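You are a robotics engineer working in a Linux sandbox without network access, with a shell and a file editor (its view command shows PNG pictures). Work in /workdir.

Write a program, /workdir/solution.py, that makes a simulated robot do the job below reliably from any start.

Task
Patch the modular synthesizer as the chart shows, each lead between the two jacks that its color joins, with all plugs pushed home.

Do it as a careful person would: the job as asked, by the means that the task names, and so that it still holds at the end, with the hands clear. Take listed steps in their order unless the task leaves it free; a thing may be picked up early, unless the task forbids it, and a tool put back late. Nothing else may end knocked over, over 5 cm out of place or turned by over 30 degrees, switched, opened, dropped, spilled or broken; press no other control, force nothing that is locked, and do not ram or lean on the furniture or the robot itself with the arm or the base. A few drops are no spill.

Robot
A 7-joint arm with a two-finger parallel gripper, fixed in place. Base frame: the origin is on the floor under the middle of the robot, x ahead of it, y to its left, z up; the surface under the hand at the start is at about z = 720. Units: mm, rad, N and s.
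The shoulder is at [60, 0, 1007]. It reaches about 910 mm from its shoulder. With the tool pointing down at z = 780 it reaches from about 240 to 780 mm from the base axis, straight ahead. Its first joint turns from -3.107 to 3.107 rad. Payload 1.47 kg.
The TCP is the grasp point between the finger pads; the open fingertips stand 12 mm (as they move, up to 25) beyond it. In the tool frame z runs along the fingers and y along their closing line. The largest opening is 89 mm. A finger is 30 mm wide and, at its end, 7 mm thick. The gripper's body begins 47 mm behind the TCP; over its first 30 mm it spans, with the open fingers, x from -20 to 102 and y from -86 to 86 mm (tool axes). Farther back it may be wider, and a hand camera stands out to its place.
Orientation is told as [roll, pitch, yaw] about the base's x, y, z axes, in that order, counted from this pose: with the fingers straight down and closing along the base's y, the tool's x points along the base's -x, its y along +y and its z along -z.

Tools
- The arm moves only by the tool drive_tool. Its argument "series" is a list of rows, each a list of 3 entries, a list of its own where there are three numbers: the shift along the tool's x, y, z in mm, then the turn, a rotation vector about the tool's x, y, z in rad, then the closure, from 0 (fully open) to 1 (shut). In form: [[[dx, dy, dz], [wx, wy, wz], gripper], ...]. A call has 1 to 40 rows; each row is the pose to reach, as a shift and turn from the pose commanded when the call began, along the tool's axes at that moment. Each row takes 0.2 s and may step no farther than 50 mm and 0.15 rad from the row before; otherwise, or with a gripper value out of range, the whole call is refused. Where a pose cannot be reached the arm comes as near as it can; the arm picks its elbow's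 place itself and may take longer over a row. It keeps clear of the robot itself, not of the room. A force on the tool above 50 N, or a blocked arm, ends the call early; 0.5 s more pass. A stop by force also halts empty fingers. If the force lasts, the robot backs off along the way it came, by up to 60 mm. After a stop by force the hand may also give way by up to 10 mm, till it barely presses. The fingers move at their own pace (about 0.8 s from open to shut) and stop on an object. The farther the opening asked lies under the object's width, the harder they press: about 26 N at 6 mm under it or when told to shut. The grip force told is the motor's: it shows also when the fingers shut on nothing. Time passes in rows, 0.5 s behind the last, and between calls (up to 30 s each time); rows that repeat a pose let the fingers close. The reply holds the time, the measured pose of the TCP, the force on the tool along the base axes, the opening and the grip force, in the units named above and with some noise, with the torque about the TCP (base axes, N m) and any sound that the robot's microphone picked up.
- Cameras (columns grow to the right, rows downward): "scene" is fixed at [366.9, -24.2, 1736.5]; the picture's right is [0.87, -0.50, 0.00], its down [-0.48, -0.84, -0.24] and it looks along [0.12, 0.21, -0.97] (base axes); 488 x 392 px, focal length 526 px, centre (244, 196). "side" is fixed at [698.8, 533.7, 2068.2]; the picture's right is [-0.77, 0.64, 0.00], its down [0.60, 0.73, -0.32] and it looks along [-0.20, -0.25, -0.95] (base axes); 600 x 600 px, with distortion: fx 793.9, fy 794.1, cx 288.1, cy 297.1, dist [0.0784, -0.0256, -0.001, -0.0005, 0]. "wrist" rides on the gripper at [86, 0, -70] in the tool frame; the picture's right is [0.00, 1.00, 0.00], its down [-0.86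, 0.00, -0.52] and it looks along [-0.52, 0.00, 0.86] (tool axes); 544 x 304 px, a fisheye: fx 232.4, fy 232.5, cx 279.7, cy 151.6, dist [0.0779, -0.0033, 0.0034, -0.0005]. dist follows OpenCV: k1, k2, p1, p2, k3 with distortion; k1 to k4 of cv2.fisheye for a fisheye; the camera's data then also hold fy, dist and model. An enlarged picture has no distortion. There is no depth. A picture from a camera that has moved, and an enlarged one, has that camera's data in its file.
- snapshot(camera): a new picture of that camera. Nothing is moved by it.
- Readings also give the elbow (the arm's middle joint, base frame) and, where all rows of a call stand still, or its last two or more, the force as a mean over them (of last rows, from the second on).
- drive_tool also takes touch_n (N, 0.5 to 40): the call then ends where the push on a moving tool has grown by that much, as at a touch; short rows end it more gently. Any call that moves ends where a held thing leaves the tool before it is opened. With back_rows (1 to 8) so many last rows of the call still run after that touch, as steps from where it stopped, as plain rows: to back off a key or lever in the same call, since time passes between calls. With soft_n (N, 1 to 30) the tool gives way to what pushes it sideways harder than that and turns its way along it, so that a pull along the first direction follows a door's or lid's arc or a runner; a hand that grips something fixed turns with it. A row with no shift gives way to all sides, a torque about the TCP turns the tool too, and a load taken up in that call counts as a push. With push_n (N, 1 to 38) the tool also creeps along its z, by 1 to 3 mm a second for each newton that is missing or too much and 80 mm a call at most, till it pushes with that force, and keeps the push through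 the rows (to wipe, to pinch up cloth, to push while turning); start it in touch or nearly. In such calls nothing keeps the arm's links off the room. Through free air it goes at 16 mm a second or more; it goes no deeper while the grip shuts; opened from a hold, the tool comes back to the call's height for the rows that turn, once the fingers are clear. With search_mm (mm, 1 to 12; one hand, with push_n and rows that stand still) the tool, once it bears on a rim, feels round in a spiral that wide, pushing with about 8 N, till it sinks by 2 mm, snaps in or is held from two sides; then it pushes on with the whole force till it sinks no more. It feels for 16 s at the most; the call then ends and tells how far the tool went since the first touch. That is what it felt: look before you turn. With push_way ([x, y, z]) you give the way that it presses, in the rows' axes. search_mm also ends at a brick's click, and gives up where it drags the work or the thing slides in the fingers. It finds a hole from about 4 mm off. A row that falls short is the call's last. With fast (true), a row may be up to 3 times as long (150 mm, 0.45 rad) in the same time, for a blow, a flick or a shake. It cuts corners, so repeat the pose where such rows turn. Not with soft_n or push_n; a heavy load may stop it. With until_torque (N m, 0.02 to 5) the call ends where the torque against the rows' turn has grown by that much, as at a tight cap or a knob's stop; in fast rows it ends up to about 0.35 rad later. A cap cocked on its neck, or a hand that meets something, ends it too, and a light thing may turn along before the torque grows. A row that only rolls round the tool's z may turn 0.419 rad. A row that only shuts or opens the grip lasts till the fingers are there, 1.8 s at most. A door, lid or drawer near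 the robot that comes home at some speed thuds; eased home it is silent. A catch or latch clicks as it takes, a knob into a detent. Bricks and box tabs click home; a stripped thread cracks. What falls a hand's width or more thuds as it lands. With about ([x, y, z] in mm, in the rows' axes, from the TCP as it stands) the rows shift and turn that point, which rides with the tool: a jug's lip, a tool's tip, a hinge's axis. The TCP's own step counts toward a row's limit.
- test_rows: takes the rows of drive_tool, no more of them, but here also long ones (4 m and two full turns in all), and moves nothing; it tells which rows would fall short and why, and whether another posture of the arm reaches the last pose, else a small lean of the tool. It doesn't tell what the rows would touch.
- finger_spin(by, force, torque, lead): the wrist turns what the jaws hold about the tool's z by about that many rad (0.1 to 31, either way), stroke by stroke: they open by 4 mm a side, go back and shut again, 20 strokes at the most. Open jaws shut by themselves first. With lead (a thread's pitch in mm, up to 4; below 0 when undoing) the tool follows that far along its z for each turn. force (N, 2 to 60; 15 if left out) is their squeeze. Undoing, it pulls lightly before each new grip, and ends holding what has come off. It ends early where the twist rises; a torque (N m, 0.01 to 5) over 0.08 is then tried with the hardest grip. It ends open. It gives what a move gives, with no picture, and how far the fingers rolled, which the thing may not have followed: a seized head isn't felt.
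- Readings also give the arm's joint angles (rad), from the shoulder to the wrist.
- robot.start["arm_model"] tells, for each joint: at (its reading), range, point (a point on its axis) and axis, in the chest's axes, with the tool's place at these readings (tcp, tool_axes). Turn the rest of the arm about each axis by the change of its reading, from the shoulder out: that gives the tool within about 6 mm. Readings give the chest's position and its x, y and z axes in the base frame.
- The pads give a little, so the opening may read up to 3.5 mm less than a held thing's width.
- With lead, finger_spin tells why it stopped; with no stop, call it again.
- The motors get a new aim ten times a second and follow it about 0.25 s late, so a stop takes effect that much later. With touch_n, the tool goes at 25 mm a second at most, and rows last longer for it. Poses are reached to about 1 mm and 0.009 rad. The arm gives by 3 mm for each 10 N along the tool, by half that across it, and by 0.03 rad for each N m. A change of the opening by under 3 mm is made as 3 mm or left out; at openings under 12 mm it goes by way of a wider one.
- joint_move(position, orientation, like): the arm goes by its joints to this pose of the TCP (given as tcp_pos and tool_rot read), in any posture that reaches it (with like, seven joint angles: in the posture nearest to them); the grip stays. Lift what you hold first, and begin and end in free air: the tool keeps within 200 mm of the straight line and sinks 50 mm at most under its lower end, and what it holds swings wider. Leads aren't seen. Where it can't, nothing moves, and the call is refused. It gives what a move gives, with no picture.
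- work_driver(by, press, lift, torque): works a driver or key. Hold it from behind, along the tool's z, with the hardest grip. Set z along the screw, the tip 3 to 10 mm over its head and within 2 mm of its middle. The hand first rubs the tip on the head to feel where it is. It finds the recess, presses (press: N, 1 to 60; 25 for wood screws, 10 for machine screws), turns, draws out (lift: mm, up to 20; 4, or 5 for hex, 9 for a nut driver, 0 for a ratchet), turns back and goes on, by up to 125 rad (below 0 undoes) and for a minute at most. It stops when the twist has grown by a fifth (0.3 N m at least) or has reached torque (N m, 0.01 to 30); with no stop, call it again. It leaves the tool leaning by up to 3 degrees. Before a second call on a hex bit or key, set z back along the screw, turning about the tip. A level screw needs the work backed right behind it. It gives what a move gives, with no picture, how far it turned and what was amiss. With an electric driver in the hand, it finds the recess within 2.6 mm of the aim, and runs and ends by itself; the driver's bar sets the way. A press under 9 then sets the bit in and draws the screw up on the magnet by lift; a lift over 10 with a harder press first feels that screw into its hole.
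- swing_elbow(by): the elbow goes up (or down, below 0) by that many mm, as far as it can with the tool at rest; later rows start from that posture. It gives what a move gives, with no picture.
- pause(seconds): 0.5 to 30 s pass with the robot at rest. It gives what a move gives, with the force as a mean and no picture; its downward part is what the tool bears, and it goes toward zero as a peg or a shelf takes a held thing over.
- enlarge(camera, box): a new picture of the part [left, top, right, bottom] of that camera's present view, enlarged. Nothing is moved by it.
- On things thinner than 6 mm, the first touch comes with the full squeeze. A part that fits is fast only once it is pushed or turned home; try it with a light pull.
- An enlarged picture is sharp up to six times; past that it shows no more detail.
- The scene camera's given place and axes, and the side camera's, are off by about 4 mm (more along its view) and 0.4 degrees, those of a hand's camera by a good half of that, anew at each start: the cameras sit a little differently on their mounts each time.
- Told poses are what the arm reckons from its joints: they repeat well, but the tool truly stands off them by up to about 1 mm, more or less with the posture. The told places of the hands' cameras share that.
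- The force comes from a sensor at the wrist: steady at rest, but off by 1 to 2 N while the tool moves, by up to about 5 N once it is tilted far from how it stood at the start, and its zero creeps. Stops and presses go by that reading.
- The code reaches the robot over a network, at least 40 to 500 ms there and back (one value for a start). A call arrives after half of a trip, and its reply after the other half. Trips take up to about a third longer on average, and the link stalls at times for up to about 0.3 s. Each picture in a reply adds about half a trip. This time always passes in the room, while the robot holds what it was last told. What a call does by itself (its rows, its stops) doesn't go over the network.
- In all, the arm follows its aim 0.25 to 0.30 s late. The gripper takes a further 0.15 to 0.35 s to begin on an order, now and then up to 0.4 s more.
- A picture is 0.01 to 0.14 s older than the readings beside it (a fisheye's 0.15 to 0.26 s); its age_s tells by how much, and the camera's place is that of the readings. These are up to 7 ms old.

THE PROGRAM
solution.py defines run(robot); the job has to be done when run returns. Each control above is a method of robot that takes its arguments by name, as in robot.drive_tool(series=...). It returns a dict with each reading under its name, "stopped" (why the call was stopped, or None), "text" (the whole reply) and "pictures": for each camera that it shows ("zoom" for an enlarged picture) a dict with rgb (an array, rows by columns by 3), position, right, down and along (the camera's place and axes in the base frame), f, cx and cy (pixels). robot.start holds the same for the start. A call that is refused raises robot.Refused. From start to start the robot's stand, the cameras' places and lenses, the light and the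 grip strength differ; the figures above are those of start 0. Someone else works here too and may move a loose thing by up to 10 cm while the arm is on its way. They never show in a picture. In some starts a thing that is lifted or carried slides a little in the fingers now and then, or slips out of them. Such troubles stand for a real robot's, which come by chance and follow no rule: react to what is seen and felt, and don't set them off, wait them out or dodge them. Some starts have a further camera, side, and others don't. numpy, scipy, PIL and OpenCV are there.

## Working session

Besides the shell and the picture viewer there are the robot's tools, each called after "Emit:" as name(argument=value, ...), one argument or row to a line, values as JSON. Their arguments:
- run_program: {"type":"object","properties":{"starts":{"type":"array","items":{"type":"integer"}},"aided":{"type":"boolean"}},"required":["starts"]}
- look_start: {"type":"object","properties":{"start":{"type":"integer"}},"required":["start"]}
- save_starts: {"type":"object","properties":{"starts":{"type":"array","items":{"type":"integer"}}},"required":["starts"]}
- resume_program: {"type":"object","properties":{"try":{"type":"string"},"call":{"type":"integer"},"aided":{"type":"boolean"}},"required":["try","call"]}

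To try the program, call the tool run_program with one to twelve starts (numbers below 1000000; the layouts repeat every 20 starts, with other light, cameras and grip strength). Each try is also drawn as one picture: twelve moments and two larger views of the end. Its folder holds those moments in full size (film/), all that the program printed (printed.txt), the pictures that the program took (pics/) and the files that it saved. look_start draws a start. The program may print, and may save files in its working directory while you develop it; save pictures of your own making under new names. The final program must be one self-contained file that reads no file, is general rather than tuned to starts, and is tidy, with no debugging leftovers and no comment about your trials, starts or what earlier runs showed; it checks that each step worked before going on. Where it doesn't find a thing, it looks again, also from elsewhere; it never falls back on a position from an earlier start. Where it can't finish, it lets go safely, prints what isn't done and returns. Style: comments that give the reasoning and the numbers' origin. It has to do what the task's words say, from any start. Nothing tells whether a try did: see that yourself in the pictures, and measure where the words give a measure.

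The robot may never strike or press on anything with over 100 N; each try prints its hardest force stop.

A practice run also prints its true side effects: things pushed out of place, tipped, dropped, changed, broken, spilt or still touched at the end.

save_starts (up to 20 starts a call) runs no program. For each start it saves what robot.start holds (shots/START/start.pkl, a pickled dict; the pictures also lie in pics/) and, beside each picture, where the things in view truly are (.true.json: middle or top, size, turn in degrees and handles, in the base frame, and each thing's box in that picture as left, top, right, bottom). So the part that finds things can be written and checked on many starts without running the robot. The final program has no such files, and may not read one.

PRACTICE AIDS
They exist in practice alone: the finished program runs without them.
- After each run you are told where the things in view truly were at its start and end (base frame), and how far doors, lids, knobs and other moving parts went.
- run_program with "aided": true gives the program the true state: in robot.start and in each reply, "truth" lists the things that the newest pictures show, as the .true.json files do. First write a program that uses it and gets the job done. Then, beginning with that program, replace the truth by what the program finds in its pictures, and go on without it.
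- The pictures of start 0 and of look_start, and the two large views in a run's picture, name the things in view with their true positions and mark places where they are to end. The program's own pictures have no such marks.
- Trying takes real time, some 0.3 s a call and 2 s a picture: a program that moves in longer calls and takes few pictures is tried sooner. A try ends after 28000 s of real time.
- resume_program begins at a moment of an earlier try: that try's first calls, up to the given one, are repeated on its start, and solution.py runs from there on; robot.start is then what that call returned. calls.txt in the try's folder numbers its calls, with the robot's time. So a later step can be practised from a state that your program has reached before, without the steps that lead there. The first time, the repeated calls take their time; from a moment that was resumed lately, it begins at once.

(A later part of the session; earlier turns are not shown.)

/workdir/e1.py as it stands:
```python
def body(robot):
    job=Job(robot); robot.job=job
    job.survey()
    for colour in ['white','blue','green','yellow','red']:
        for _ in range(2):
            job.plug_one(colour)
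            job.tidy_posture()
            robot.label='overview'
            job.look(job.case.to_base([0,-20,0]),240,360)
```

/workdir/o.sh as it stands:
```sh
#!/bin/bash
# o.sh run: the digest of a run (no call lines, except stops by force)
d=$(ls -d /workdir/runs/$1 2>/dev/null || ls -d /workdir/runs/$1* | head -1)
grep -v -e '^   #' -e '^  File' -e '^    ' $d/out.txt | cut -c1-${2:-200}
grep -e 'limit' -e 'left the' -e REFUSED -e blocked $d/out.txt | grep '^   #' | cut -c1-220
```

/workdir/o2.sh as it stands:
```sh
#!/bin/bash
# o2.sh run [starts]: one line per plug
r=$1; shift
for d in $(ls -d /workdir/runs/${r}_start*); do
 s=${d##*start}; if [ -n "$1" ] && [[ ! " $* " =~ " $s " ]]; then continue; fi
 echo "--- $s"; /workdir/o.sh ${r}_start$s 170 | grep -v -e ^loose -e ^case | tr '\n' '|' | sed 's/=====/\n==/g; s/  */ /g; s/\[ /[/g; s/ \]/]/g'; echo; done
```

Emit:
run_program(
  starts=[0,1,2],
  aided=true,
)

```text
start 0: the program ran to its end; ended at 600 s after 384 calls; force stops 1, the hardest at 80 N; side effects: ps red lead a is still touched; picture: runs/024_start0/film.png
truly, at the start (base frame, mm): red patch lead middle [268.0, 522.0, 732.0]; red patch plug middle [154.0, 441.0, 737.0], turned -45.0 degrees; red patch plug middle [186.0, 409.0, 737.0], turned -45.0 degrees; yellow patch lead middle [734.0, 56.0, 732.0]; yellow patch plug middle [621.0, -26.0, 737.0], turned -45.0 degrees; yellow patch plug middle [653.0, -58.0, 737.0], turned -45.0 degrees; green patch lead middle [335.0, 455.0, 732.0]; green patch plug middle [222.0, 374.0, 737.0], turned -45.0 degrees; green patch plug middle [254.0, 342.0, 737.0], turned -45.0 degrees; blue patch lead middle [667.0, 123.0, 732.0]; blue patch plug middle [554.0, 41.0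, 737.0], turned -45.0 degrees; blue patch plug middle [586.0, 10.0, 737.0], turned -45.0 degrees; white patch lead middle [415.0, 156.0, 732.0]; white patch plug middle [302.0, 237.0, 737.0], turned -145.0 degrees; white patch plug middle [334.0, 269.0, 737.0], turned 62.0 degrees; modular synthesizer case middle [488.0, 276.0, 759.0], turned -45.0 degrees
truly, at the end (base frame, mm): red patch lead middle [377.0, 408.0, 775.0]; red patch plug middle [408.0, 373.0, 816.0], turned -138.0 degrees; red patch plug middle [197.0, 409.0, 737.0], turned -99.0 degrees; yellow patch lead middle [372.0, 267.0, 779.0]; yellow patch plug middle [339.0, 245.0, 737.0], turned -119.0 degrees; yellow patch plug middle [492.0, 278.0, 786.0], turned -170.0 degrees; green patch lead middle [548.0, 246.0, 803.0]; green patch plug middle [416.0, 280.0, 786.0], turned -127.0 degrees; green patch plug middle [632.0, 267.0, 742.0], turned 175.0 degrees; blue patch lead middle [485.0, 212.0, 804.0]; blue patch plug middle [436.0, 211.0, 787.0], turned 42.0 degrees; blue patch plug middle [546.0, 165.0, 786.0], turned 33.0 degrees; white patch lead middle [485.0, 184.0, 830.0]; white patch plug middle [578.0, 201.0, 786.0], turned 11.0 degrees; white patch plug middle [503.0, 203.0, 786.0], turned -51.0 degrees; modular synthesizer case middle [484.0, 269.0, 759.0], turned -42.0 degrees
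^^^^^
  File "solution.py", line 1001, in body
    job.plug_one(colour)
    ~~~~~~~~~~~~^^^^^^^^
  File "solution.py", line 937, in plug_one
    self.insert(colour, key)
    ~~~~~~~~~~~^^^^^^^^^^^^^
  File "solution.py", line 880, in insert
    raise Trouble('no entry')
<run_path>.Trouble: no entry

start 1: the program ran to its end; ended at 462 s after 295 calls; force stops 0; side effects: none; picture: runs/024_start1/film.png
truly, at the start (base frame, mm): red patch lead middle [197.0, 663.0, 732.0]; red patch plug middle [84.0, 582.0, 737.0], turned -45.0 degrees; red patch plug middle [116.0, 550.0, 737.0], turned -45.0 degrees; yellow patch lead middle [664.0, 197.0, 732.0]; yellow patch plug middle [551.0, 115.0, 737.0], turned -45.0 degrees; yellow patch plug middle [582.0, 84.0, 737.0], turned -45.0 degrees; green patch lead middle [264.0, 596.0, 732.0]; green patch plug middle [151.0, 515.0, 737.0], turned -45.0 degrees; green patch plug middle [183.0, 483.0, 737.0], turned -45.0 degrees; blue patch lead middle [596.0, 264.0, 732.0]; blue patch plug middle [483.0, 183.0, 737.0], turned -45.0 degrees; blue patch plug middle [515.0, 151.0, 737.0], turned -45.0 degrees; white patch lead middle [345.0, 298.0, 732.0]; white patch plug middle [232.0, 379.0, 737.0], turned -145.0 degrees; white patch plug middle [263.0, 410.0, 737.0], turned 62.0 degrees; modular synthesizer case middle [417.0, 417.0, 759.0], turned -45.0 degrees
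truly, at the end (base frame, mm): red patch lead middle [197.0, 663.0, 732.0]; red patch plug middle [84.0, 582.0, 737.0], turned -45.0 degrees; red patch plug middle [116.0, 550.0, 737.0], turned -45.0 degrees; yellow patch lead middle [664.0, 197.0, 732.0]; yellow patch plug middle [551.0, 115.0, 737.0], turned -45.0 degrees; yellow patch plug middle [582.0, 84.0, 737.0], turned -45.0 degrees; green patch lead middle [516.0, 389.0, 795.0]; green patch plug middle [408.0, 417.0, 787.0], turned 135.0 degrees; green patch plug middle [468.0, 384.0, 786.0], turned -150.0 degrees; blue patch lead middle [417.0, 355.0, 797.0]; blue patch plug middle [309.0, 380.0, 737.0], turned -6.0 degrees; blue patch plug middle [475.0, 309.0, 786.0], turned 26.0 degrees; white patch lead middle [413.0, 336.0, 826.0]; white patch plug middle [509.0, 343.0, 786.0], turned -8.0 degrees; white patch plug middle [434.0, 350.0, 786.0], turned -55.0 degrees; modular synthesizer case middle [419.0, 417.0, 759.0], turned -45.0 degrees
n.py", line 1001, in body
    job.plug_one(colour)
    ~~~~~~~~~~~~^^^^^^^^
  File "solution.py", line 926, in plug_one
    plugs = self.find(colour)
  File "solution.py", line 922, in find
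    raise Trouble(f'no loose {colour} plug is in sight')
<run_path>.Trouble: no loose yellow plug is in sight

start 2: the program ran to its end; ended at 526 s after 347 calls; force stops 2, the hardest at 175 N; side effects: ps yellow lead b is still touched; picture: runs/024_start2/film.png
truly, at the start (base frame, mm): red patch lead middle [303.0, 699.0, 732.0]; red patch plug middle [190.0, 618.0, 737.0], turned -45.0 degrees; red patch plug middle [222.0, 586.0, 737.0], turned -45.0 degrees; yellow patch lead middle [770.0, 232.0, 732.0]; yellow patch plug middle [657.0, 151.0, 737.0], turned -45.0 degrees; yellow patch plug middle [688.0, 119.0, 737.0], turned -45.0 degrees; green patch lead middle [370.0, 632.0, 732.0]; green patch plug middle [257.0, 551.0, 737.0], turned -45.0 degrees; green patch plug middle [289.0, 519.0, 737.0], turned -45.0 degrees; blue patch lead middle [702.0, 299.0, 732.0]; blue patch plug middle [589.0, 218.0, 737.0], turned -45.0 degrees; blue patch plug middle [621.0, 186.0, 737.0], turned -45.0 degrees; white patch lead middle [451.0, 333.0, 732.0]; white patch plug middle [338.0, 414.0, 737.0], turned -145.0 degrees; white patch plug middle [370.0, 446.0, 737.0], turned 62.0 degrees; modular synthesizer case middle [523.0, 452.0, 759.0], turned -45.0 degrees
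truly, at the end (base frame, mm): red patch lead middle [303.0, 699.0, 732.0]; red patch plug middle [190.0, 618.0, 737.0], turned -45.0 degrees; red patch plug middle [222.0, 586.0, 737.0], turned -45.0 degrees; yellow patch lead middle [592.0, 333.0, 827.0]; yellow patch plug middle [649.0, 152.0, 737.0], turned -172.0 degrees; yellow patch plug middle [550.0, 407.0, 916.0], turned 161.0 degrees; green patch lead middle [559.0, 429.0, 801.0]; green patch plug middle [457.0, 466.0, 807.0], turned 175.0 degrees; green patch plug middle [551.0, 422.0, 794.0], turned 82.0 degrees; blue patch lead middle [558.0, 351.0, 816.0]; blue patch plug middle [473.0, 436.0, 787.0], turned -103.0 degrees; blue patch plug middle [577.0, 342.0, 786.0], turned 63.0 degrees; white patch lead middle [565.0, 334.0, 794.0]; white patch plug middle [612.0, 376.0, 786.0], turned -53.0 degrees; white patch plug middle [583.0, 398.0, 787.0], turned -94.0 degrees; modular synthesizer case middle [523.0, 451.0, 759.0], turned -46.0 degrees
"solution.py", line 855, in insert
    self.hand.move(*self.route(over(110)), over(25), step=30)
    ~~~~~~~~~~~~~~^^^^^^^^^^^^^^^^^^^^^^^^^^^^^^^^^^^^^^^^^^^
  File "solution.py", line 288, in move
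    raise Trouble('the arm fell short of its aim')
<run_path>.Trouble: the arm fell short of its aim
```

```bash
cd /workdir; ./o2.sh 024
```

```text
--- 0

== white (3, 0)|close [-94. -113.1 -42.5] 179.9 0.5|ground -1.1|T picked (-2.4,19.0) 90|miss [-0.3 -4. 8.7] [8. 0.6 -14.4]|T swung (-0.5,13.3) 32|yaw -180|T hover (-0.2,13.1) 33|nut True 3 [0.29 0.66 0.31]|touch [0.3 0.9 -11.8] 33.0|in [0.3 0.9 -11.8] 33.0|T in (0.3,13.5) 32|push 24 3.2 6.8 snap|T home 786.0 tilt 1|
== white (4, 1)|close [-90.6 -165.4 -43.] -160.8 -1.9|ground -1.0|T picked (-2.4,19.1) 90|miss [-0.7 -4.2 8.5] [7.6 0.4 -15.1]|T swung (0.3,14.4) 34|yaw 135|T hover (0.2,13.5) 33|nut True 3 [0.21 0.66 0.37]|touch [-0.9 0.3 -11.2] 33.1|in [-0.9 0.3 -11.2] 33.1|T in (-0.2,14.1) 31|push 24 2.8 6.8 snap|T home 786.0 tilt 1|
== blue (4, 0)|close [257. -107.4 -43.5] -89.9 -1.4|ground -0.7|T picked (-2.1,19.0) 90|miss [-1.5 4.3 9.5] [6.4 -0.9 -12.2]|miss [-0.2 4.1 5.7] [7.1 -1.3 -10.1]|T swung (0.3,13.4) 30|yaw -30|T hover (0.7,13.1) 30|nut True 1 [0.36 1.1 0.05]|touch [1.1 -0.2 -6.4] 29.9|T touch (0.5,14.1) 30|soft [1.3 -0.4 -15.7] 30.0|in [1.3 -0.4 -15.7] 30.0|T in (0.7,13.7) 30|push 24 -1.9 8.4 snap|T home 786.0 tilt 0|
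== blue (2, 0)|close [203. -107.1 -43.9] -67.2 -2.6|ground -1.1|T picked (-2.6,19.1) 90|miss [-1.3 4.4 9.2] [6.9 -0.9 -12.5]|miss [-1. 4.3 7.] [8.3 -0.9 -12.2]|miss [0.4 4. 3.2] [7.5 -2.8 -9.]|T swung (1.0,14.0) 26|yaw 105|T hover (0.9,13.5) 25|nut True 3 [0.47 0.34 0.54]|touch [-1.1 0.6 -12.2] 25.1|in [-1.1 0.6 -12.2] 25.1|T in (0.8,13.0) 24|push 24 -33.8 0.0 None|push 38 -34.0 0.0 None|T NOT HOME 788.0 tilt 93|
== green (1, 0)|close [-257.1 -108.4 -43.6] -90.1 -1.1|ground -0.8|T picked (-2.5,18.9) 90|miss [-0.9 -4.1 9.1] [6.1 -0.5 -14.2]|miss [0.2 -4. 6.1] [7.1 2. -11.3]|T swung (0.5,13.6) 30|yaw -165|T hover (0.8,13.0) 31|nut True 3 [0.13 0.47 0.39]|touch [-0.1 0.4 -12.3] 31.1|in [-0.1 0.4 -12.3] 31.1|T in (1.3,13.0) 30|push 24 2.2 7.2 snap|T home 786.0 tilt 1|
== green (3, 1)|close [-195.1 -109.7 -44.] -106.2 -2.3|ground -1.2|T picked (-2.2,19.0) 90|miss [-1.3 -4.8 7.9] [6. 2.1 -12.8]|miss [-0. -4.4 3.7] [5.7 2.9 -9.2]|T swung (1.3,13.4) 28|yaw 120|T hover (0.8,13.1) 27|nut False 2 [0.28 0.79 0.59]|touch [0.2 0. -2.6] 27.3|T touch (1.6,13.9) 29|soft [-1.1 0.7 -8.3] 27.8|in [-1.1 0.7 -8.3] 27.8|T in (1.1,13.5) 29|push 24 -30.7 0.0 None|push 38 -31.0 0.0 None|
== yellow (2, 1)|close [352. -107.1 -43.5] -89.9 -1.2|ground -1.2|T picked (-2.3,18.9) 90|miss [-0.9 5.2 9.] [7.2 -0.3 -12.5]|miss [0.1 5.3 5.6] [6.8 -1.6 -9.2]|T swung (1.4,13.3) 30|yaw 105|T hover (0.7,13.3) 30|nut True 3 [0.46 0.78 0.48]|touch [0.2 0.4 -12.7] 30.3|in [0.2 0.4 -12.7] 30.3|T in (0.8,13.1) 30|push 24 1.4 7.6 snap|T home 786.0 tilt 0|
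== yellow (0, 0)|close [263.5 -116.5 -42.7] -23.4 -6.2|ground -1.1|T picked (-2.2,18.9) 90|miss [-2.1 4.2 8.8] [6.6 -1.7 -12.]|miss [-0.7 4.2 5.6] [7.2 -1.9 -9.2]|T swung (0.5,13.6) 30|yaw 105|T hover (0.4,13.8) 30|nut True 2 [0.63 0.73 0.63]|touch [-0.6 0.5 -12.3] 30.1|in [-0.6 0.5 -12.3] 30.1|T in (0.7,13.1) 30|push 24 1.2 7.6 snap|
== red (0, 1)|close [-352.3 -108.7 -42.8] -90.3 -0.9|ground -1.1|T picked (-2.5,18.9) 90|miss [0.7 -2.4 4.7] [3.9 1.7 -7.7]|T swung (0.5,14.1) 32|yaw 165|T hover (-0.3,13.5) 32|nut False 0 [0. 0. 0.]|touch [0.4 -0.3 -0.6] 32.0|T touch (-0.1,14.0) 32|soft [0.5 -0.3 -0.6] 32.1|search [8. 2.3 -1.4] 32.3|Traceback (most recent call last):|<run_path>.Trouble: no entry|| #183 shift n=16 {'push_n': 24, 'soft_n': 1} t=276.3 p=[-0.3 -37.1 23.2] F=[1.3 0.3 1.2] w=0.0 q=[0.2 0.3 0.3 2.2 -0.1 0.7 -0.4] stopped in row 11: the force on the tool passed its limit at 80 N (the|
--- 1

== white (3, 0)|close [-94.5 -112.7 -42.7] 179.8 0.1|ground -0.2|T picked (-2.8,19.1) 90|miss [-1.4 -4.1 8.1] [7.4 1.8 -12.]|miss [-0.2 -3.6 3.8] [7.7 2.4 -8.]|T swung (-0.3,13.7) 26|yaw -180|T hover (-0.0,13.6) 26|nut True 2 [0.08 0.21 -0.03]|touch [-0.4 -0.5 -2.1] 25.9|T touch (0.2,13.7) 26|soft [-0.5 0.9 -12.1] 26.0|in [-0.5 0.9 -12.1] 26.0|T in (0.2,13.6) 26|push 24 1.0 7.6 snap|T home 786.0 tilt 1|
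== white (4, 1)|close [-91.6 -166.2 -43.5] -160.8 -1.2|ground -0.2|T picked (-3.2,19.3) 90|miss [-2.1 -4.8 8.6] [7. 1.3 -11.8]|miss [-1.6 -4.7 7.1] [8.1 1.6 -12.4]|miss [0.2 -4.4 3.4] [8.3 3.4 -8.5]|T swung (-0.5,13.4) 23|yaw 120|T hover (-0.3,13.5) 23|nut True 2 [0.44 -0.58 0.03]|touch [-0.3 0.5 -11.4] 22.7|in [-0.3 0.5 -11.4] 22.7|T in (-0.0,13.2) 23|push 24 2.8 7.3 snap|T home 786.0 tilt 1|
== blue (4, 0)|close [256.9 -109.4 -43.6] -89.9 -1.3|ground -0.1|T picked (-2.3,19.0) 90|miss [-1.6 4.9 9.8] [7.6 -0.6 -15.7]|miss [-0.1 4.7 5.2] [8.1 -3.5 -10.8]|T swung (1.0,13.8) 27|yaw -30|T hover (0.6,12.6) 27|nut True 1 [-0.5 0.37 0.02]|touch [0.1 -0.3 -1.3] 27.1|T touch (0.8,13.6) 27|soft [1.3 0.2 -10.6] 26.9|in [1.3 0.2 -10.6] 26.9|T in (0.6,13.4) 27|push 24 4.1 8.4 None|push 38 -1.1 8.4 snap|T home 786.0 tilt 0|
== blue (2, 0)|close [201. -109.9 -44.1] -68.5 -2.5|ground -0.4|T picked (-1.9,19.1) 90|miss [-0.7 5.5 10.2] [7.4 1. -15.5]|T swung (-0.3,13.8) 36|yaw 105|T hover (-0.0,14.1) 36|nut True 3 [0.84 -0.02 0.41]|touch [0.4 0.2 -2.2] 35.9|T touch (0.1,13.4) 36|soft [-0.8 0.6 -7.5] 36.1|in [-0.8 0.6 -7.5] 36.1|T in (0.2,14.2) 36|push 24 -32.9 0.0 None|push 38 -32.9 0.0 None|
== green (1, 0)|close [-258.4 -107.6 -43.4] -90.0 -1.0|ground -0.3|T picked (-1.6,19.1) 90|miss [-1.7 -4.4 9.1] [6.6 0.6 -13.2]|miss [-0.7 -4.5 6.4] [7. 1. -11.1]|T swung (0.9,13.8) 29|yaw -165|T hover (1.1,13.8) 29|nut True 3 [0.67 0.67 -0.19]|touch [0.3 -0.3 -1.9] 28.8|T touch (0.7,14.2) 29|soft [-0.2 1.1 -6.4] 28.8|in [-0.2 1.1 -6.4] 28.8|T in (1.2,13.4) 29|push 24 17.7 0.0 None|push 38 -33.1 0.0 None|
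== green (3, 1)|close [-200.3 -107.4 -44.1] -108.8 -2.1|ground 0.0|T picked (-2.0,19.3) 90|miss [-1.3 -4.3 8.6] [6.6 2.1 -11.6]|miss [0.5 -4.2 4.8] [6.5 2.6 -8.1]|T swung (0.8,14.4) 28|yaw 120|T hover (0.1,13.6) 28|nut True 1 [1.89 -0.37 -0.]|touch [-0.2 -0.2 -1.8] 28.8|T touch (0.2,14.0) 28|soft [-1. 0.3 -6.3] 28.8|in [-1. 0.3 -6.3] 28.8|T in (0.5,13.3) 28|push 24 2.6 7.3 snap|T home 786.0 tilt 1|Traceback (most recent call last):|<run_path>.Trouble: no loose yellow plug is in sight|| #232 shift n=16 {'push_n': 24, 'soft_n': 1} t=367.4 p=[-59. -35.8 74.7] F=[0.2 1.2 0.4] w=0.0 q=[0.9 0.3 0.1 2. -0.1 0.9 -1.6] stopped in row 3: the held thing left the tool; the commanded pose is |
--- 2

== white (3, 0)|close [-94.2 -113.4 -42.6] 179.9 -0.1|ground 0.3|T picked (-2.7,19.2) 90|miss [-2.2 -4.7 10.5] [7. 1.1 -13.]|miss [-0.8 -4.3 6.4] [7.7 2.8 -10.1]|miss [-0.3 -3.1 1.] [8.1 1.4 -6.2]|T swung (-0.8,13.5) 23|yaw -180|T hover (-0.1,13.9) 23|nut True 2 [0.23 0.17 0.28]|touch [0.2 -0.4 -2.3] 23.1|T touch (0.1,13.9) 23|soft [0.1 0.9 -8.2] 23.1|in [0.1 0.9 -8.2] 23.1|T in (-0.7,13.2) 23|push 24 -32.0 26.4 None|push 38 -31.5 25.2 None|T NOT HOME 787.0 tilt 90|
== white (4, 1)|close [-92.9 -160. -43.2] -162.3 -1.2|ground -0.1|T picked (-3.8,19.4) 90|miss [-2. -3.8 11.2] [7. 1.8 -13.3]|miss [-0.9 -3.4 6.5] [7.4 2.4 -10.]|miss [0.2 -2.9 3.4] [7. 2.2 -7.8]|T swung (-0.4,13.5) 23|yaw -180|T hover (0.0,14.1) 23|nut False 0 [0. 0. 0.]|touch [0.1 0.1 -6.4] 22.9|T touch (-0.3,13.9) 23|soft [0.1 0.1 -6.4] 23.0|in [0.1 0.1 -6.4] 23.0|T in (-0.3,13.8) 23|push 24 25.7 2.7 None|push 38 8.7 2.7 snap|T home 786.0 tilt 1|T home 787.0 tilt 90|
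== blue (4, 0)|close [257.7 -107.9 -44.3] -89.8 -1.7|ground 0.1|T picked (-2.5,19.3) 90|miss [-2.1 4.7 10.9] [7. -0.4 -14.1]|miss [-2.3 4.5 9.6] [8.9 -0.5 -14.8]|miss [-1.5 4.5 8.3] [10.4 -1.1 -15.1]|T swung (0.1,13.8) 26|yaw -30|T hover (0.9,14.0) 27|nut True 1 [-2.22 -2.65 -0.08]|touch [0.7 0.7 -2.2] 26.6|T touch (0.1,14.2) 27|soft [0.9 -0.6 -8.7] 26.8|in [0.9 -0.6 -8.7] 26.8|T in (0.2,13.6) 27|push 24 4.5 6.8 snap|T home 786.0 tilt 1|
== blue (2, 0)|close [204.1 -90.3 -43.9] -62.7 -2.3|ground 0.1|T picked (-2.4,19.3) 90|miss [-0.2 4.8 11.1] [9. 1.7 -16.8]|T swung (1.1,13.5) 33|yaw -30|T hover (0.4,14.0) 37|nut True 4 [-0.5 -1.3 -0.34]|touch [0.6 -0.6 -4.2] 36.7|T touch (0.4,14.7) 37|soft [0.6 -0.8 -11.] 36.8|in [0.6 -0.8 -11.] 36.8|T in (0.5,14.9) 37|push 24 -0.2 8.3 snap|T home 787.0 tilt 88|
== green (1, 0)|close [-257.2 -109.2 -44.1] -90.0 -1.6|ground 0.1|T picked (-2.8,19.4) 90|miss [-2.1 -4.5 9.8] [6.4 2. -12.6]|miss [-0.8 -3.8 6.] [7.1 2.5 -9.9]|miss [0.3 -3.2 2.2] [6.8 2.7 -7.5]|T swung (0.5,13.6) 24|yaw -165|T hover (0.4,13.8) 24|nut True 2 [-0.15 -1.1 -0.19]|touch [-0.3 -0.3 -1.9] 23.8|T touch (-0.2,14.1) 24|soft [0.3 1. -6.2] 23.8|in [0.3 1. -6.2] 23.8|T in (-0.1,13.7) 23|push 24 22.0 0.0 None|push 38 19.2 0.0 None|T NOT HOME 810.0 tilt 17|
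== green (3, 1)|close [-197.1 -80.3 -44.1] -104.8 -2.0|ground 0.0|T picked (-2.0,19.3) 90|miss [-2.1 -4. 10.2] [6.2 1.4 -13.2]|miss [-0.9 -3.6 6.7] [6.7 2.1 -10.4]|miss [0. -2.8 2.8] [6.8 2.1 -8.4]|T swung (0.9,13.2) 26|yaw -180|T hover (0.7,13.3) 26|nut True 2 [-1.46 -1.65 0.55]|touch [-0.5 0.9 -2.7] 26.0|T touch (1.6,13.9) 26|soft [-0.9 1. -9.] 26.1|in [-0.9 1. -9.] 26.1|T in (1.1,13.8) 26|T boot (-2.3,36.4) 10|push 24 -24.2 25.7 None|push 38 -33.0 24.0 None|T NOT HOME 795.0 tilt 107|
== yellow (2, 1)|close [352.6 -107.8 -43.7] -90.0 -1.3|ground 0.2|T picked (-2.4,19.3) 90|miss [-0.7 5.9 12.2] [8.4 0.8 -16.2]|T swung (-0.5,14.4) 35|yaw -180|Traceback (most recent call last):|<run_path>.Trouble: the arm fell short of its aim|| #73 shift n=16 {'push_n': 38, 'soft_n': 1} t=111.9 p=[58.6 -27.9 25.5] F=[-2.7 -2.6 31.1] w=25.2 q=[0.5 0.7 0.2 1.5 -0.1 0.9 -1.6] stopped in row 7: the force on the tool passed its limit at 64 N (the | #116 shift n=16 {'push_n': 24, 'soft_n': 1} t=174.1 p=[114.6 14. 82.7] F=[-3.6 -1.7 13.] w=2.7 q=[0.6 0.8 -0. 1.2 0. 1.2 -1.8] stopped in row 7: the force on the tool passed its limit at 175 N (the| #256 shift n=9 {'push_n': 2, 'soft_n': 1} t=393.8 p=[-63.5 -43.7 76.6] F=[-1.3 4.7 17.9] w=0.0 q=[0.8 0.6 0.2 1.6 -0.4 1. -1.4] stopped in row 6: the held thing left the tool; the commanded pose is | #311 shift n=9 {'push_n': 2, 'soft_n': 1} t=476.3 p=[52.5 1.9 25.6] F=[3.5 3.7 24.8] w=15.6 q=[0.6 0.8 0.2 1.4 -0.2 1. -1.6] stopped in row 4: the held thing left the tool; the commanded pose is |
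```

```bash
cd /workdir && wc -l src/*.py e1.py && cat src/a_base.py src/b_hand.py
```

```text
  195 src/a_base.py
  127 src/b_hand.py
  101 src/c_case.py
  193 src/d_see.py
   58 src/dev.py
   63 src/e_plan.py
  258 src/f_job.py
    9 e1.py
 1004 total
"""Patch a modular synthesizer as its chart shows."""
import itertools
from collections import namedtuple

import cv2
import numpy as np
from scipy.ndimage import gaussian_filter1d
from scipy.optimize import least_squares
from scipy.spatial.transform import Rotation

# Lengths are in mm, angles in rad, forces in N.
DEG = np.pi / 180
UP = np.array([0.0, 0.0, 1.0])

# The robot, from its description.
TABLE_Z = 720.0
SHOULDER = np.array([60.0, 0.0, 1007.0])
TOOL_AT_ZERO = np.diag([-1.0, 1.0, -1.0])
MAX_OPENING = 89.0
FINGERTIP = 25.0                     # beyond the TCP when the jaws are nearly shut
FINGER_HALF_WIDTH = 15.0
CAMERA_IN_TOOL = np.array([86.0, 0.0, -70.0])

# The synthesizer and its board, as measured. Case axes: x along the rows, y to the back.
PANEL_HEIGHT = 60.0                  # over the table
MAT_DEPTH = 50.0                     # the mat lies this far under the panel
CASE_HALF = np.array([158.0, 75.0])
JACKS = {(col, row): np.array([58.0 * (col - 2), (-36.0, 12.0)[row], 0.0])
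         for col in range(5) for row in range(2)}
NUT_RADIUS = 7.0                     # mean radius of the white hexagon round a jack
HOLE_RADIUS = 3.6

# A plug: steel pin, coloured barrel, black boot, then the cord.
PIN_LENGTH, PIN_RADIUS = 30.0, 3.2
BARREL_LENGTH, BARREL_RADIUS = 32.0, 7.0
BOOT_LENGTH, BOOT_RADIUS = 10.0, 4.5
CORD_LENGTH = 395.0


class Trouble(Exception):
    """A step did not work; the text says which."""


# ---------------------------------------------------------------- geometry

def unit(v):
    v = np.asarray(v, float)
    return v / np.linalg.norm(v, axis=-1, keepdims=True)


def wrap(angle):
    return (angle + np.pi) % (2 * np.pi) - np.pi


def level(yaw):
    """The horizontal unit vector with this bearing."""
    return np.array([np.cos(yaw), np.sin(yaw), 0.0])


def bearing(v):
    return np.arctan2(v[1], v[0])


def turn(vector):
    return Rotation.from_rotvec(vector).as_matrix()


class Pose(namedtuple('Pose', 'p yaw lean')):
    """A tool pose whose jaws close along a horizontal line, as all of this job's do.

    yaw is the bearing of the camera's side of the hand; lean tips the wrist to that side.
    """

    @property
    def axes(self):
        side = level(self.yaw)
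        x = np.cos(self.lean) * side - np.sin(self.lean) * UP
        z = -np.sin(self.lean) * side - np.cos(self.lean) * UP
        return np.column_stack([x, np.cross(z, x), z])

    @classmethod
    def putting(cls, tool_point, place, yaw, lean):
        """The pose that puts a point of the tool at a place."""
        return cls(place - cls(None, yaw, lean).axes @ tool_point, yaw, lean)

    def moved(self, shift):
        return self._replace(p=self.p + shift)

    def at_height(self, z):
        return self._replace(p=np.array([self.p[0], self.p[1], z]))


class Case(namedtuple('Case', 'origin yaw')):
    """The middle of the panel and the bearing of its rows."""

    @property
    def axes(self):
        return turn(self.yaw * UP)

    def to_base(self, local):
        return self.origin + np.asarray(local, float) @ self.axes.T

    def to_local(self, points):
        return (points - self.origin) @ self.axes

    def jack(self, key):
        return self.to_base(JACKS[key])


# ---------------------------------------------------------------- cameras

class View:
    """A picture with its camera.

    For the hand's camera, mount corrects the told pose (shift, then turn, in the camera's
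    axes) and opening is that of the jaws, which stand in its picture.
    """

    def __init__(self, picture, mount=np.zeros(6), opening=None):
        self.picture, self.opening = picture, opening
        self.rgb = np.asarray(picture['rgb'])
        told = np.column_stack([picture['right'], picture['down'], picture['along']])
        told = Rotation.from_matrix(told).as_matrix()
        self.position = np.asarray(picture['position'], float) + told @ mount[:3]
        self.axes = told @ turn(mount[3:])
        self.focal = np.array([picture['f'], picture.get('fy', picture['f'])])
        self.centre = np.array([picture['cx'], picture['cy']])

    def remounted(self, mount):
        return View(self.picture, mount, self.opening)

    def pixels(self, points):
        q = (points - self.position) @ self.axes
        xy = q[..., :2] / np.maximum(q[..., 2:], 1e-3)
        r2 = np.sum(xy ** 2, axis=-1, keepdims=True) + 1e-12
        k = self.picture.get('dist')
        if self.picture.get('model') == 'fisheye':
            angle = np.arctan(np.sqrt(r2))
            xy = xy * angle * np.polyval([*k[3::-1], 1.0], angle ** 2) / np.sqrt(r2)
        elif k is not None:          # the tangential terms stay under a pixel
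            xy = xy * np.polyval([k[1], k[0], 1.0], np.minimum(r2, 1.0))
        return xy * self.focal + self.centre

    def rays(self, pixels):
        """Directions of pixels of an enlarged picture, which has no distortion."""
        xy = (np.asarray(pixels, float) - self.centre) / self.focal
        return unit(xy @ self.axes[:, :2].T + self.axes[:, 2])

    def sees(self, points):
        """Which points lie in the picture and, for the hand's camera, clear of the fingers."""
        q = (points - self.position) @ self.axes
        uv = self.pixels(points)
        seen = (q[..., 2] > 1) & np.all((uv >= 0) & (uv <= np.array(self.rgb.shape[1::-1]) - 1), -1)
        if self.opening is not None:
            # The fingers begin 5 degrees under the camera's axis and reach to 140 mm from it.
            across, down = q[..., 0] / np.linalg.norm(q, axis=-1), np.arctan2(q[..., 1], q[..., 2])
            seen &= (down < 3 * DEG) | ((np.abs(across) < self.opening / 2 / 140) & (down < 30 * DEG))
        return seen

    def sees_round(self, point, radius):
        return self.sees(point + radius * np.array([level(a) for a in np.arange(8) * 45 * DEG])).all()

    def sample(self, points):
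        """The colours at a 2-D array of points."""
        uv = self.pixels(points).astype(np.float32)
        return cv2.remap(self.rgb, uv[..., 0], uv[..., 1], cv2.INTER_LINEAR,
                         borderMode=cv2.BORDER_REPLICATE).astype(np.float32)


class Sheet:
    """A grid of points on a plane, for looking at that plane to scale. Rows run along ey."""

    def __init__(self, centre, ex, ey, half, cell):
        self.centre, self.ex, self.ey, self.cell = centre, ex, ey, cell
        self.middle = np.round(np.asarray(half) / cell).astype(int)
        rows, cols = np.mgrid[:2 * self.middle[1] + 1, :2 * self.middle[0] + 1]
        self.points = self.place(np.dstack([cols, rows]))

    def place(self, cells):
        offset = (np.asarray(cells, float) - self.middle) * self.cell
        return self.centre + offset[..., :1] * self.ex + offset[..., 1:] * self.ey

    def cells(self, points):
        offset = points - self.centre
        return np.stack([offset @ self.ex, offset @ self.ey], -1) / self.cell + self.middle

    def disc(self, diameter):
        size = 2 * int(diameter / self.cell / 2) + 1
        return cv2.getStructuringElement(cv2.MORPH_ELLIPSE, (size, size))


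def level_sheet(centre, yaw, half, cell):
    return Sheet(centre, level(yaw), level(yaw + 90 * DEG), half, cell)


# ---------------------------------------------------------------- the hand

def viewing_pose(point, distance, yaw, lean):
    """The pose that has a point in the middle of the picture's half that the fingers leave free."""
    aim = np.array([-np.sin(15 * DEG), 0.0, np.cos(15 * DEG)])
    return Pose.putting(CAMERA_IN_TOOL + distance * aim, point, yaw, lean)


def wrist_bearing(pose):
    """The bearing of the arm's plane; the wrist joints lie about 250 mm behind the TCP."""
    return bearing(pose.p - 250 * pose.axes[:, 2] - SHOULDER)


class Hand:
    """Moves the tool and takes pictures with its camera."""

    def __init__(self, robot):
        self.robot = robot
        self.note(robot.start)
        self.closure = float(np.clip(1 - self.width / MAX_OPENING, 0, 1))
        self.mount = np.zeros(6)
        self.lens = robot.start['pictures']['wrist']
        told = View(self.lens)
        self.camera_place = (told.position - self.p) @ self.axes
        self.camera_axes = self.axes.T @ told.axes

    def note(self, reading):
        self.reading = reading
        self.p = np.array(reading['tcp_pos'], float)
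        self.axes = Rotation.from_euler('xyz', reading['tool_rot']).as_matrix() @ TOOL_AT_ZERO
        self.force = np.array(reading.get('mean force', reading['wrist_force']), float)
        self.width = reading['grip_width']
        return reading.get('stopped')

    @property
    def pose(self):
        yaw = bearing(self.axes[:, 1]) + 90 * DEG
        return Pose(self.p, yaw, np.arctan2(-self.axes[:, 2] @ level(yaw), -self.axes[2, 2]))

    def path(self, stops, step, swing):
        """Poses from here through the stops, at most step and swing apart.

        The last joint cannot turn the camera across the side that faces the robot, so
        large turns go round the far side.
        """
        last = self.pose
        wound = -self.reading['joint angles'][6]
        wound += wrap(last.yaw - wrist_bearing(last) - wound)
        poses = []
        for stop in stops:
            by = wrap(stop.yaw - last.yaw)
            plane_by = wrap(wrist_bearing(stop) - wrist_bearing(last))
            if abs(by) > 25 * DEG:
                by = wrap(stop.yaw - wrist_bearing(stop)) - wound + plane_by
            wound += by - plane_by
            count = max(np.linalg.norm(stop.p - last.p) / step, np.hypot(by, stop.lean - last.lean) / swing, 1)
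            count = int(np.ceil(count))
            poses += [Pose(last.p + (stop.p - last.p) * f, last.yaw + by * f, last.lean + (stop.lean - last.lean) * f)
                      for f in np.arange(1, count + 1) / count]
            last = poses[-1]
        return poses

    def rows(self, poses):
        rows, before = [], np.zeros(3)
        for pose in poses:
            vector = Rotation.from_matrix(self.axes.T @ pose.axes).as_rotvec()
            if np.linalg.norm(vector - before) > np.pi:      # carry on past half a turn
                vector -= 2 * np.pi * unit(vector)
            rows.append([((pose.p - self.p) @ self.axes).tolist(), vector.tolist(), self.closure])
            before = vector
        return rows

    def can_reach(self, *stops):
        try:
            reply = self.robot.test_rows(series=self.rows(self.path(stops, 200, 0.6)))
        except self.robot.Refused:
            return False
        return not reply.get('would fall short')

    def move(self, *stops, step=40):
        """Goes through the stops in free air and comes to rest."""
        poses = self.path(stops, step, 0.125)
        while poses:
            # Under half a turn a call, so that the rows' rotation vectors step evenly.
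            count = min(len(poses), 38)
            while abs(poses[count - 1].yaw - poses[0].yaw) > 2.2:
                count -= 1
            rows, poses = self.rows(poses[:count]), poses[count:]
            stopped = self.note(self.robot.drive_tool(series=rows + rows[-1:]))
            if stopped:
                raise Trouble(f'a move was stopped ({stopped})')
        if np.linalg.norm(self.p - stops[-1].p) > 12:
            raise Trouble('the arm fell short of its aim')

    def settle(self, pose, within):
        """Repeats a short move until it is there: the joints stick by up to a millimetre."""
        for _ in range(3):
            if np.linalg.norm(self.p - pose.p) < within:
                return
            self.move(pose)

    def shift(self, by, step=20, rest=1, **options):
        """A straight move from the commanded pose, which may press on something. Tells a stop."""
        count = int(np.clip(np.ceil(np.linalg.norm(by) / step), 1, 40 - rest))
        shares = [*(np.arange(1, count + 1) / count)] + [1.0] * rest
        rows = [[(share * by @ self.axes).tolist(), [0.0, 0.0, 0.0], self.closure] for share in shares]
        return self.note(self.robot.drive_tool(series=rows, **options))

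    def grip(self, opening):
        self.closure = 1 - opening / MAX_OPENING
        self.shift(np.zeros(3), rest=2)

    def snapshot(self):
        return View(self.robot.snapshot(camera='wrist')['pictures']['wrist'], self.mount, self.width)

    def zoom(self, point, radius):
        """An enlarged picture of what lies within radius of a point."""
        right, down, along = (self.axes @ self.camera_axes).T
        now = View({**self.lens, 'position': self.p + self.axes @ self.camera_place,
                    'right': right, 'down': down, 'along': along}, self.mount)
        size = np.array(now.rgb.shape[1::-1])
        half = np.clip(now.focal[0] * np.arctan2(radius, np.linalg.norm(point - now.position)), 30, size[1] / 2)
        middle = np.clip(now.pixels(point), half, size - half)
        box = [int(v) for v in np.r_[middle - half, middle + half]]
        return View(self.robot.enlarge(camera='wrist', box=box)['pictures']['zoom'], self.mount, self.width)
```

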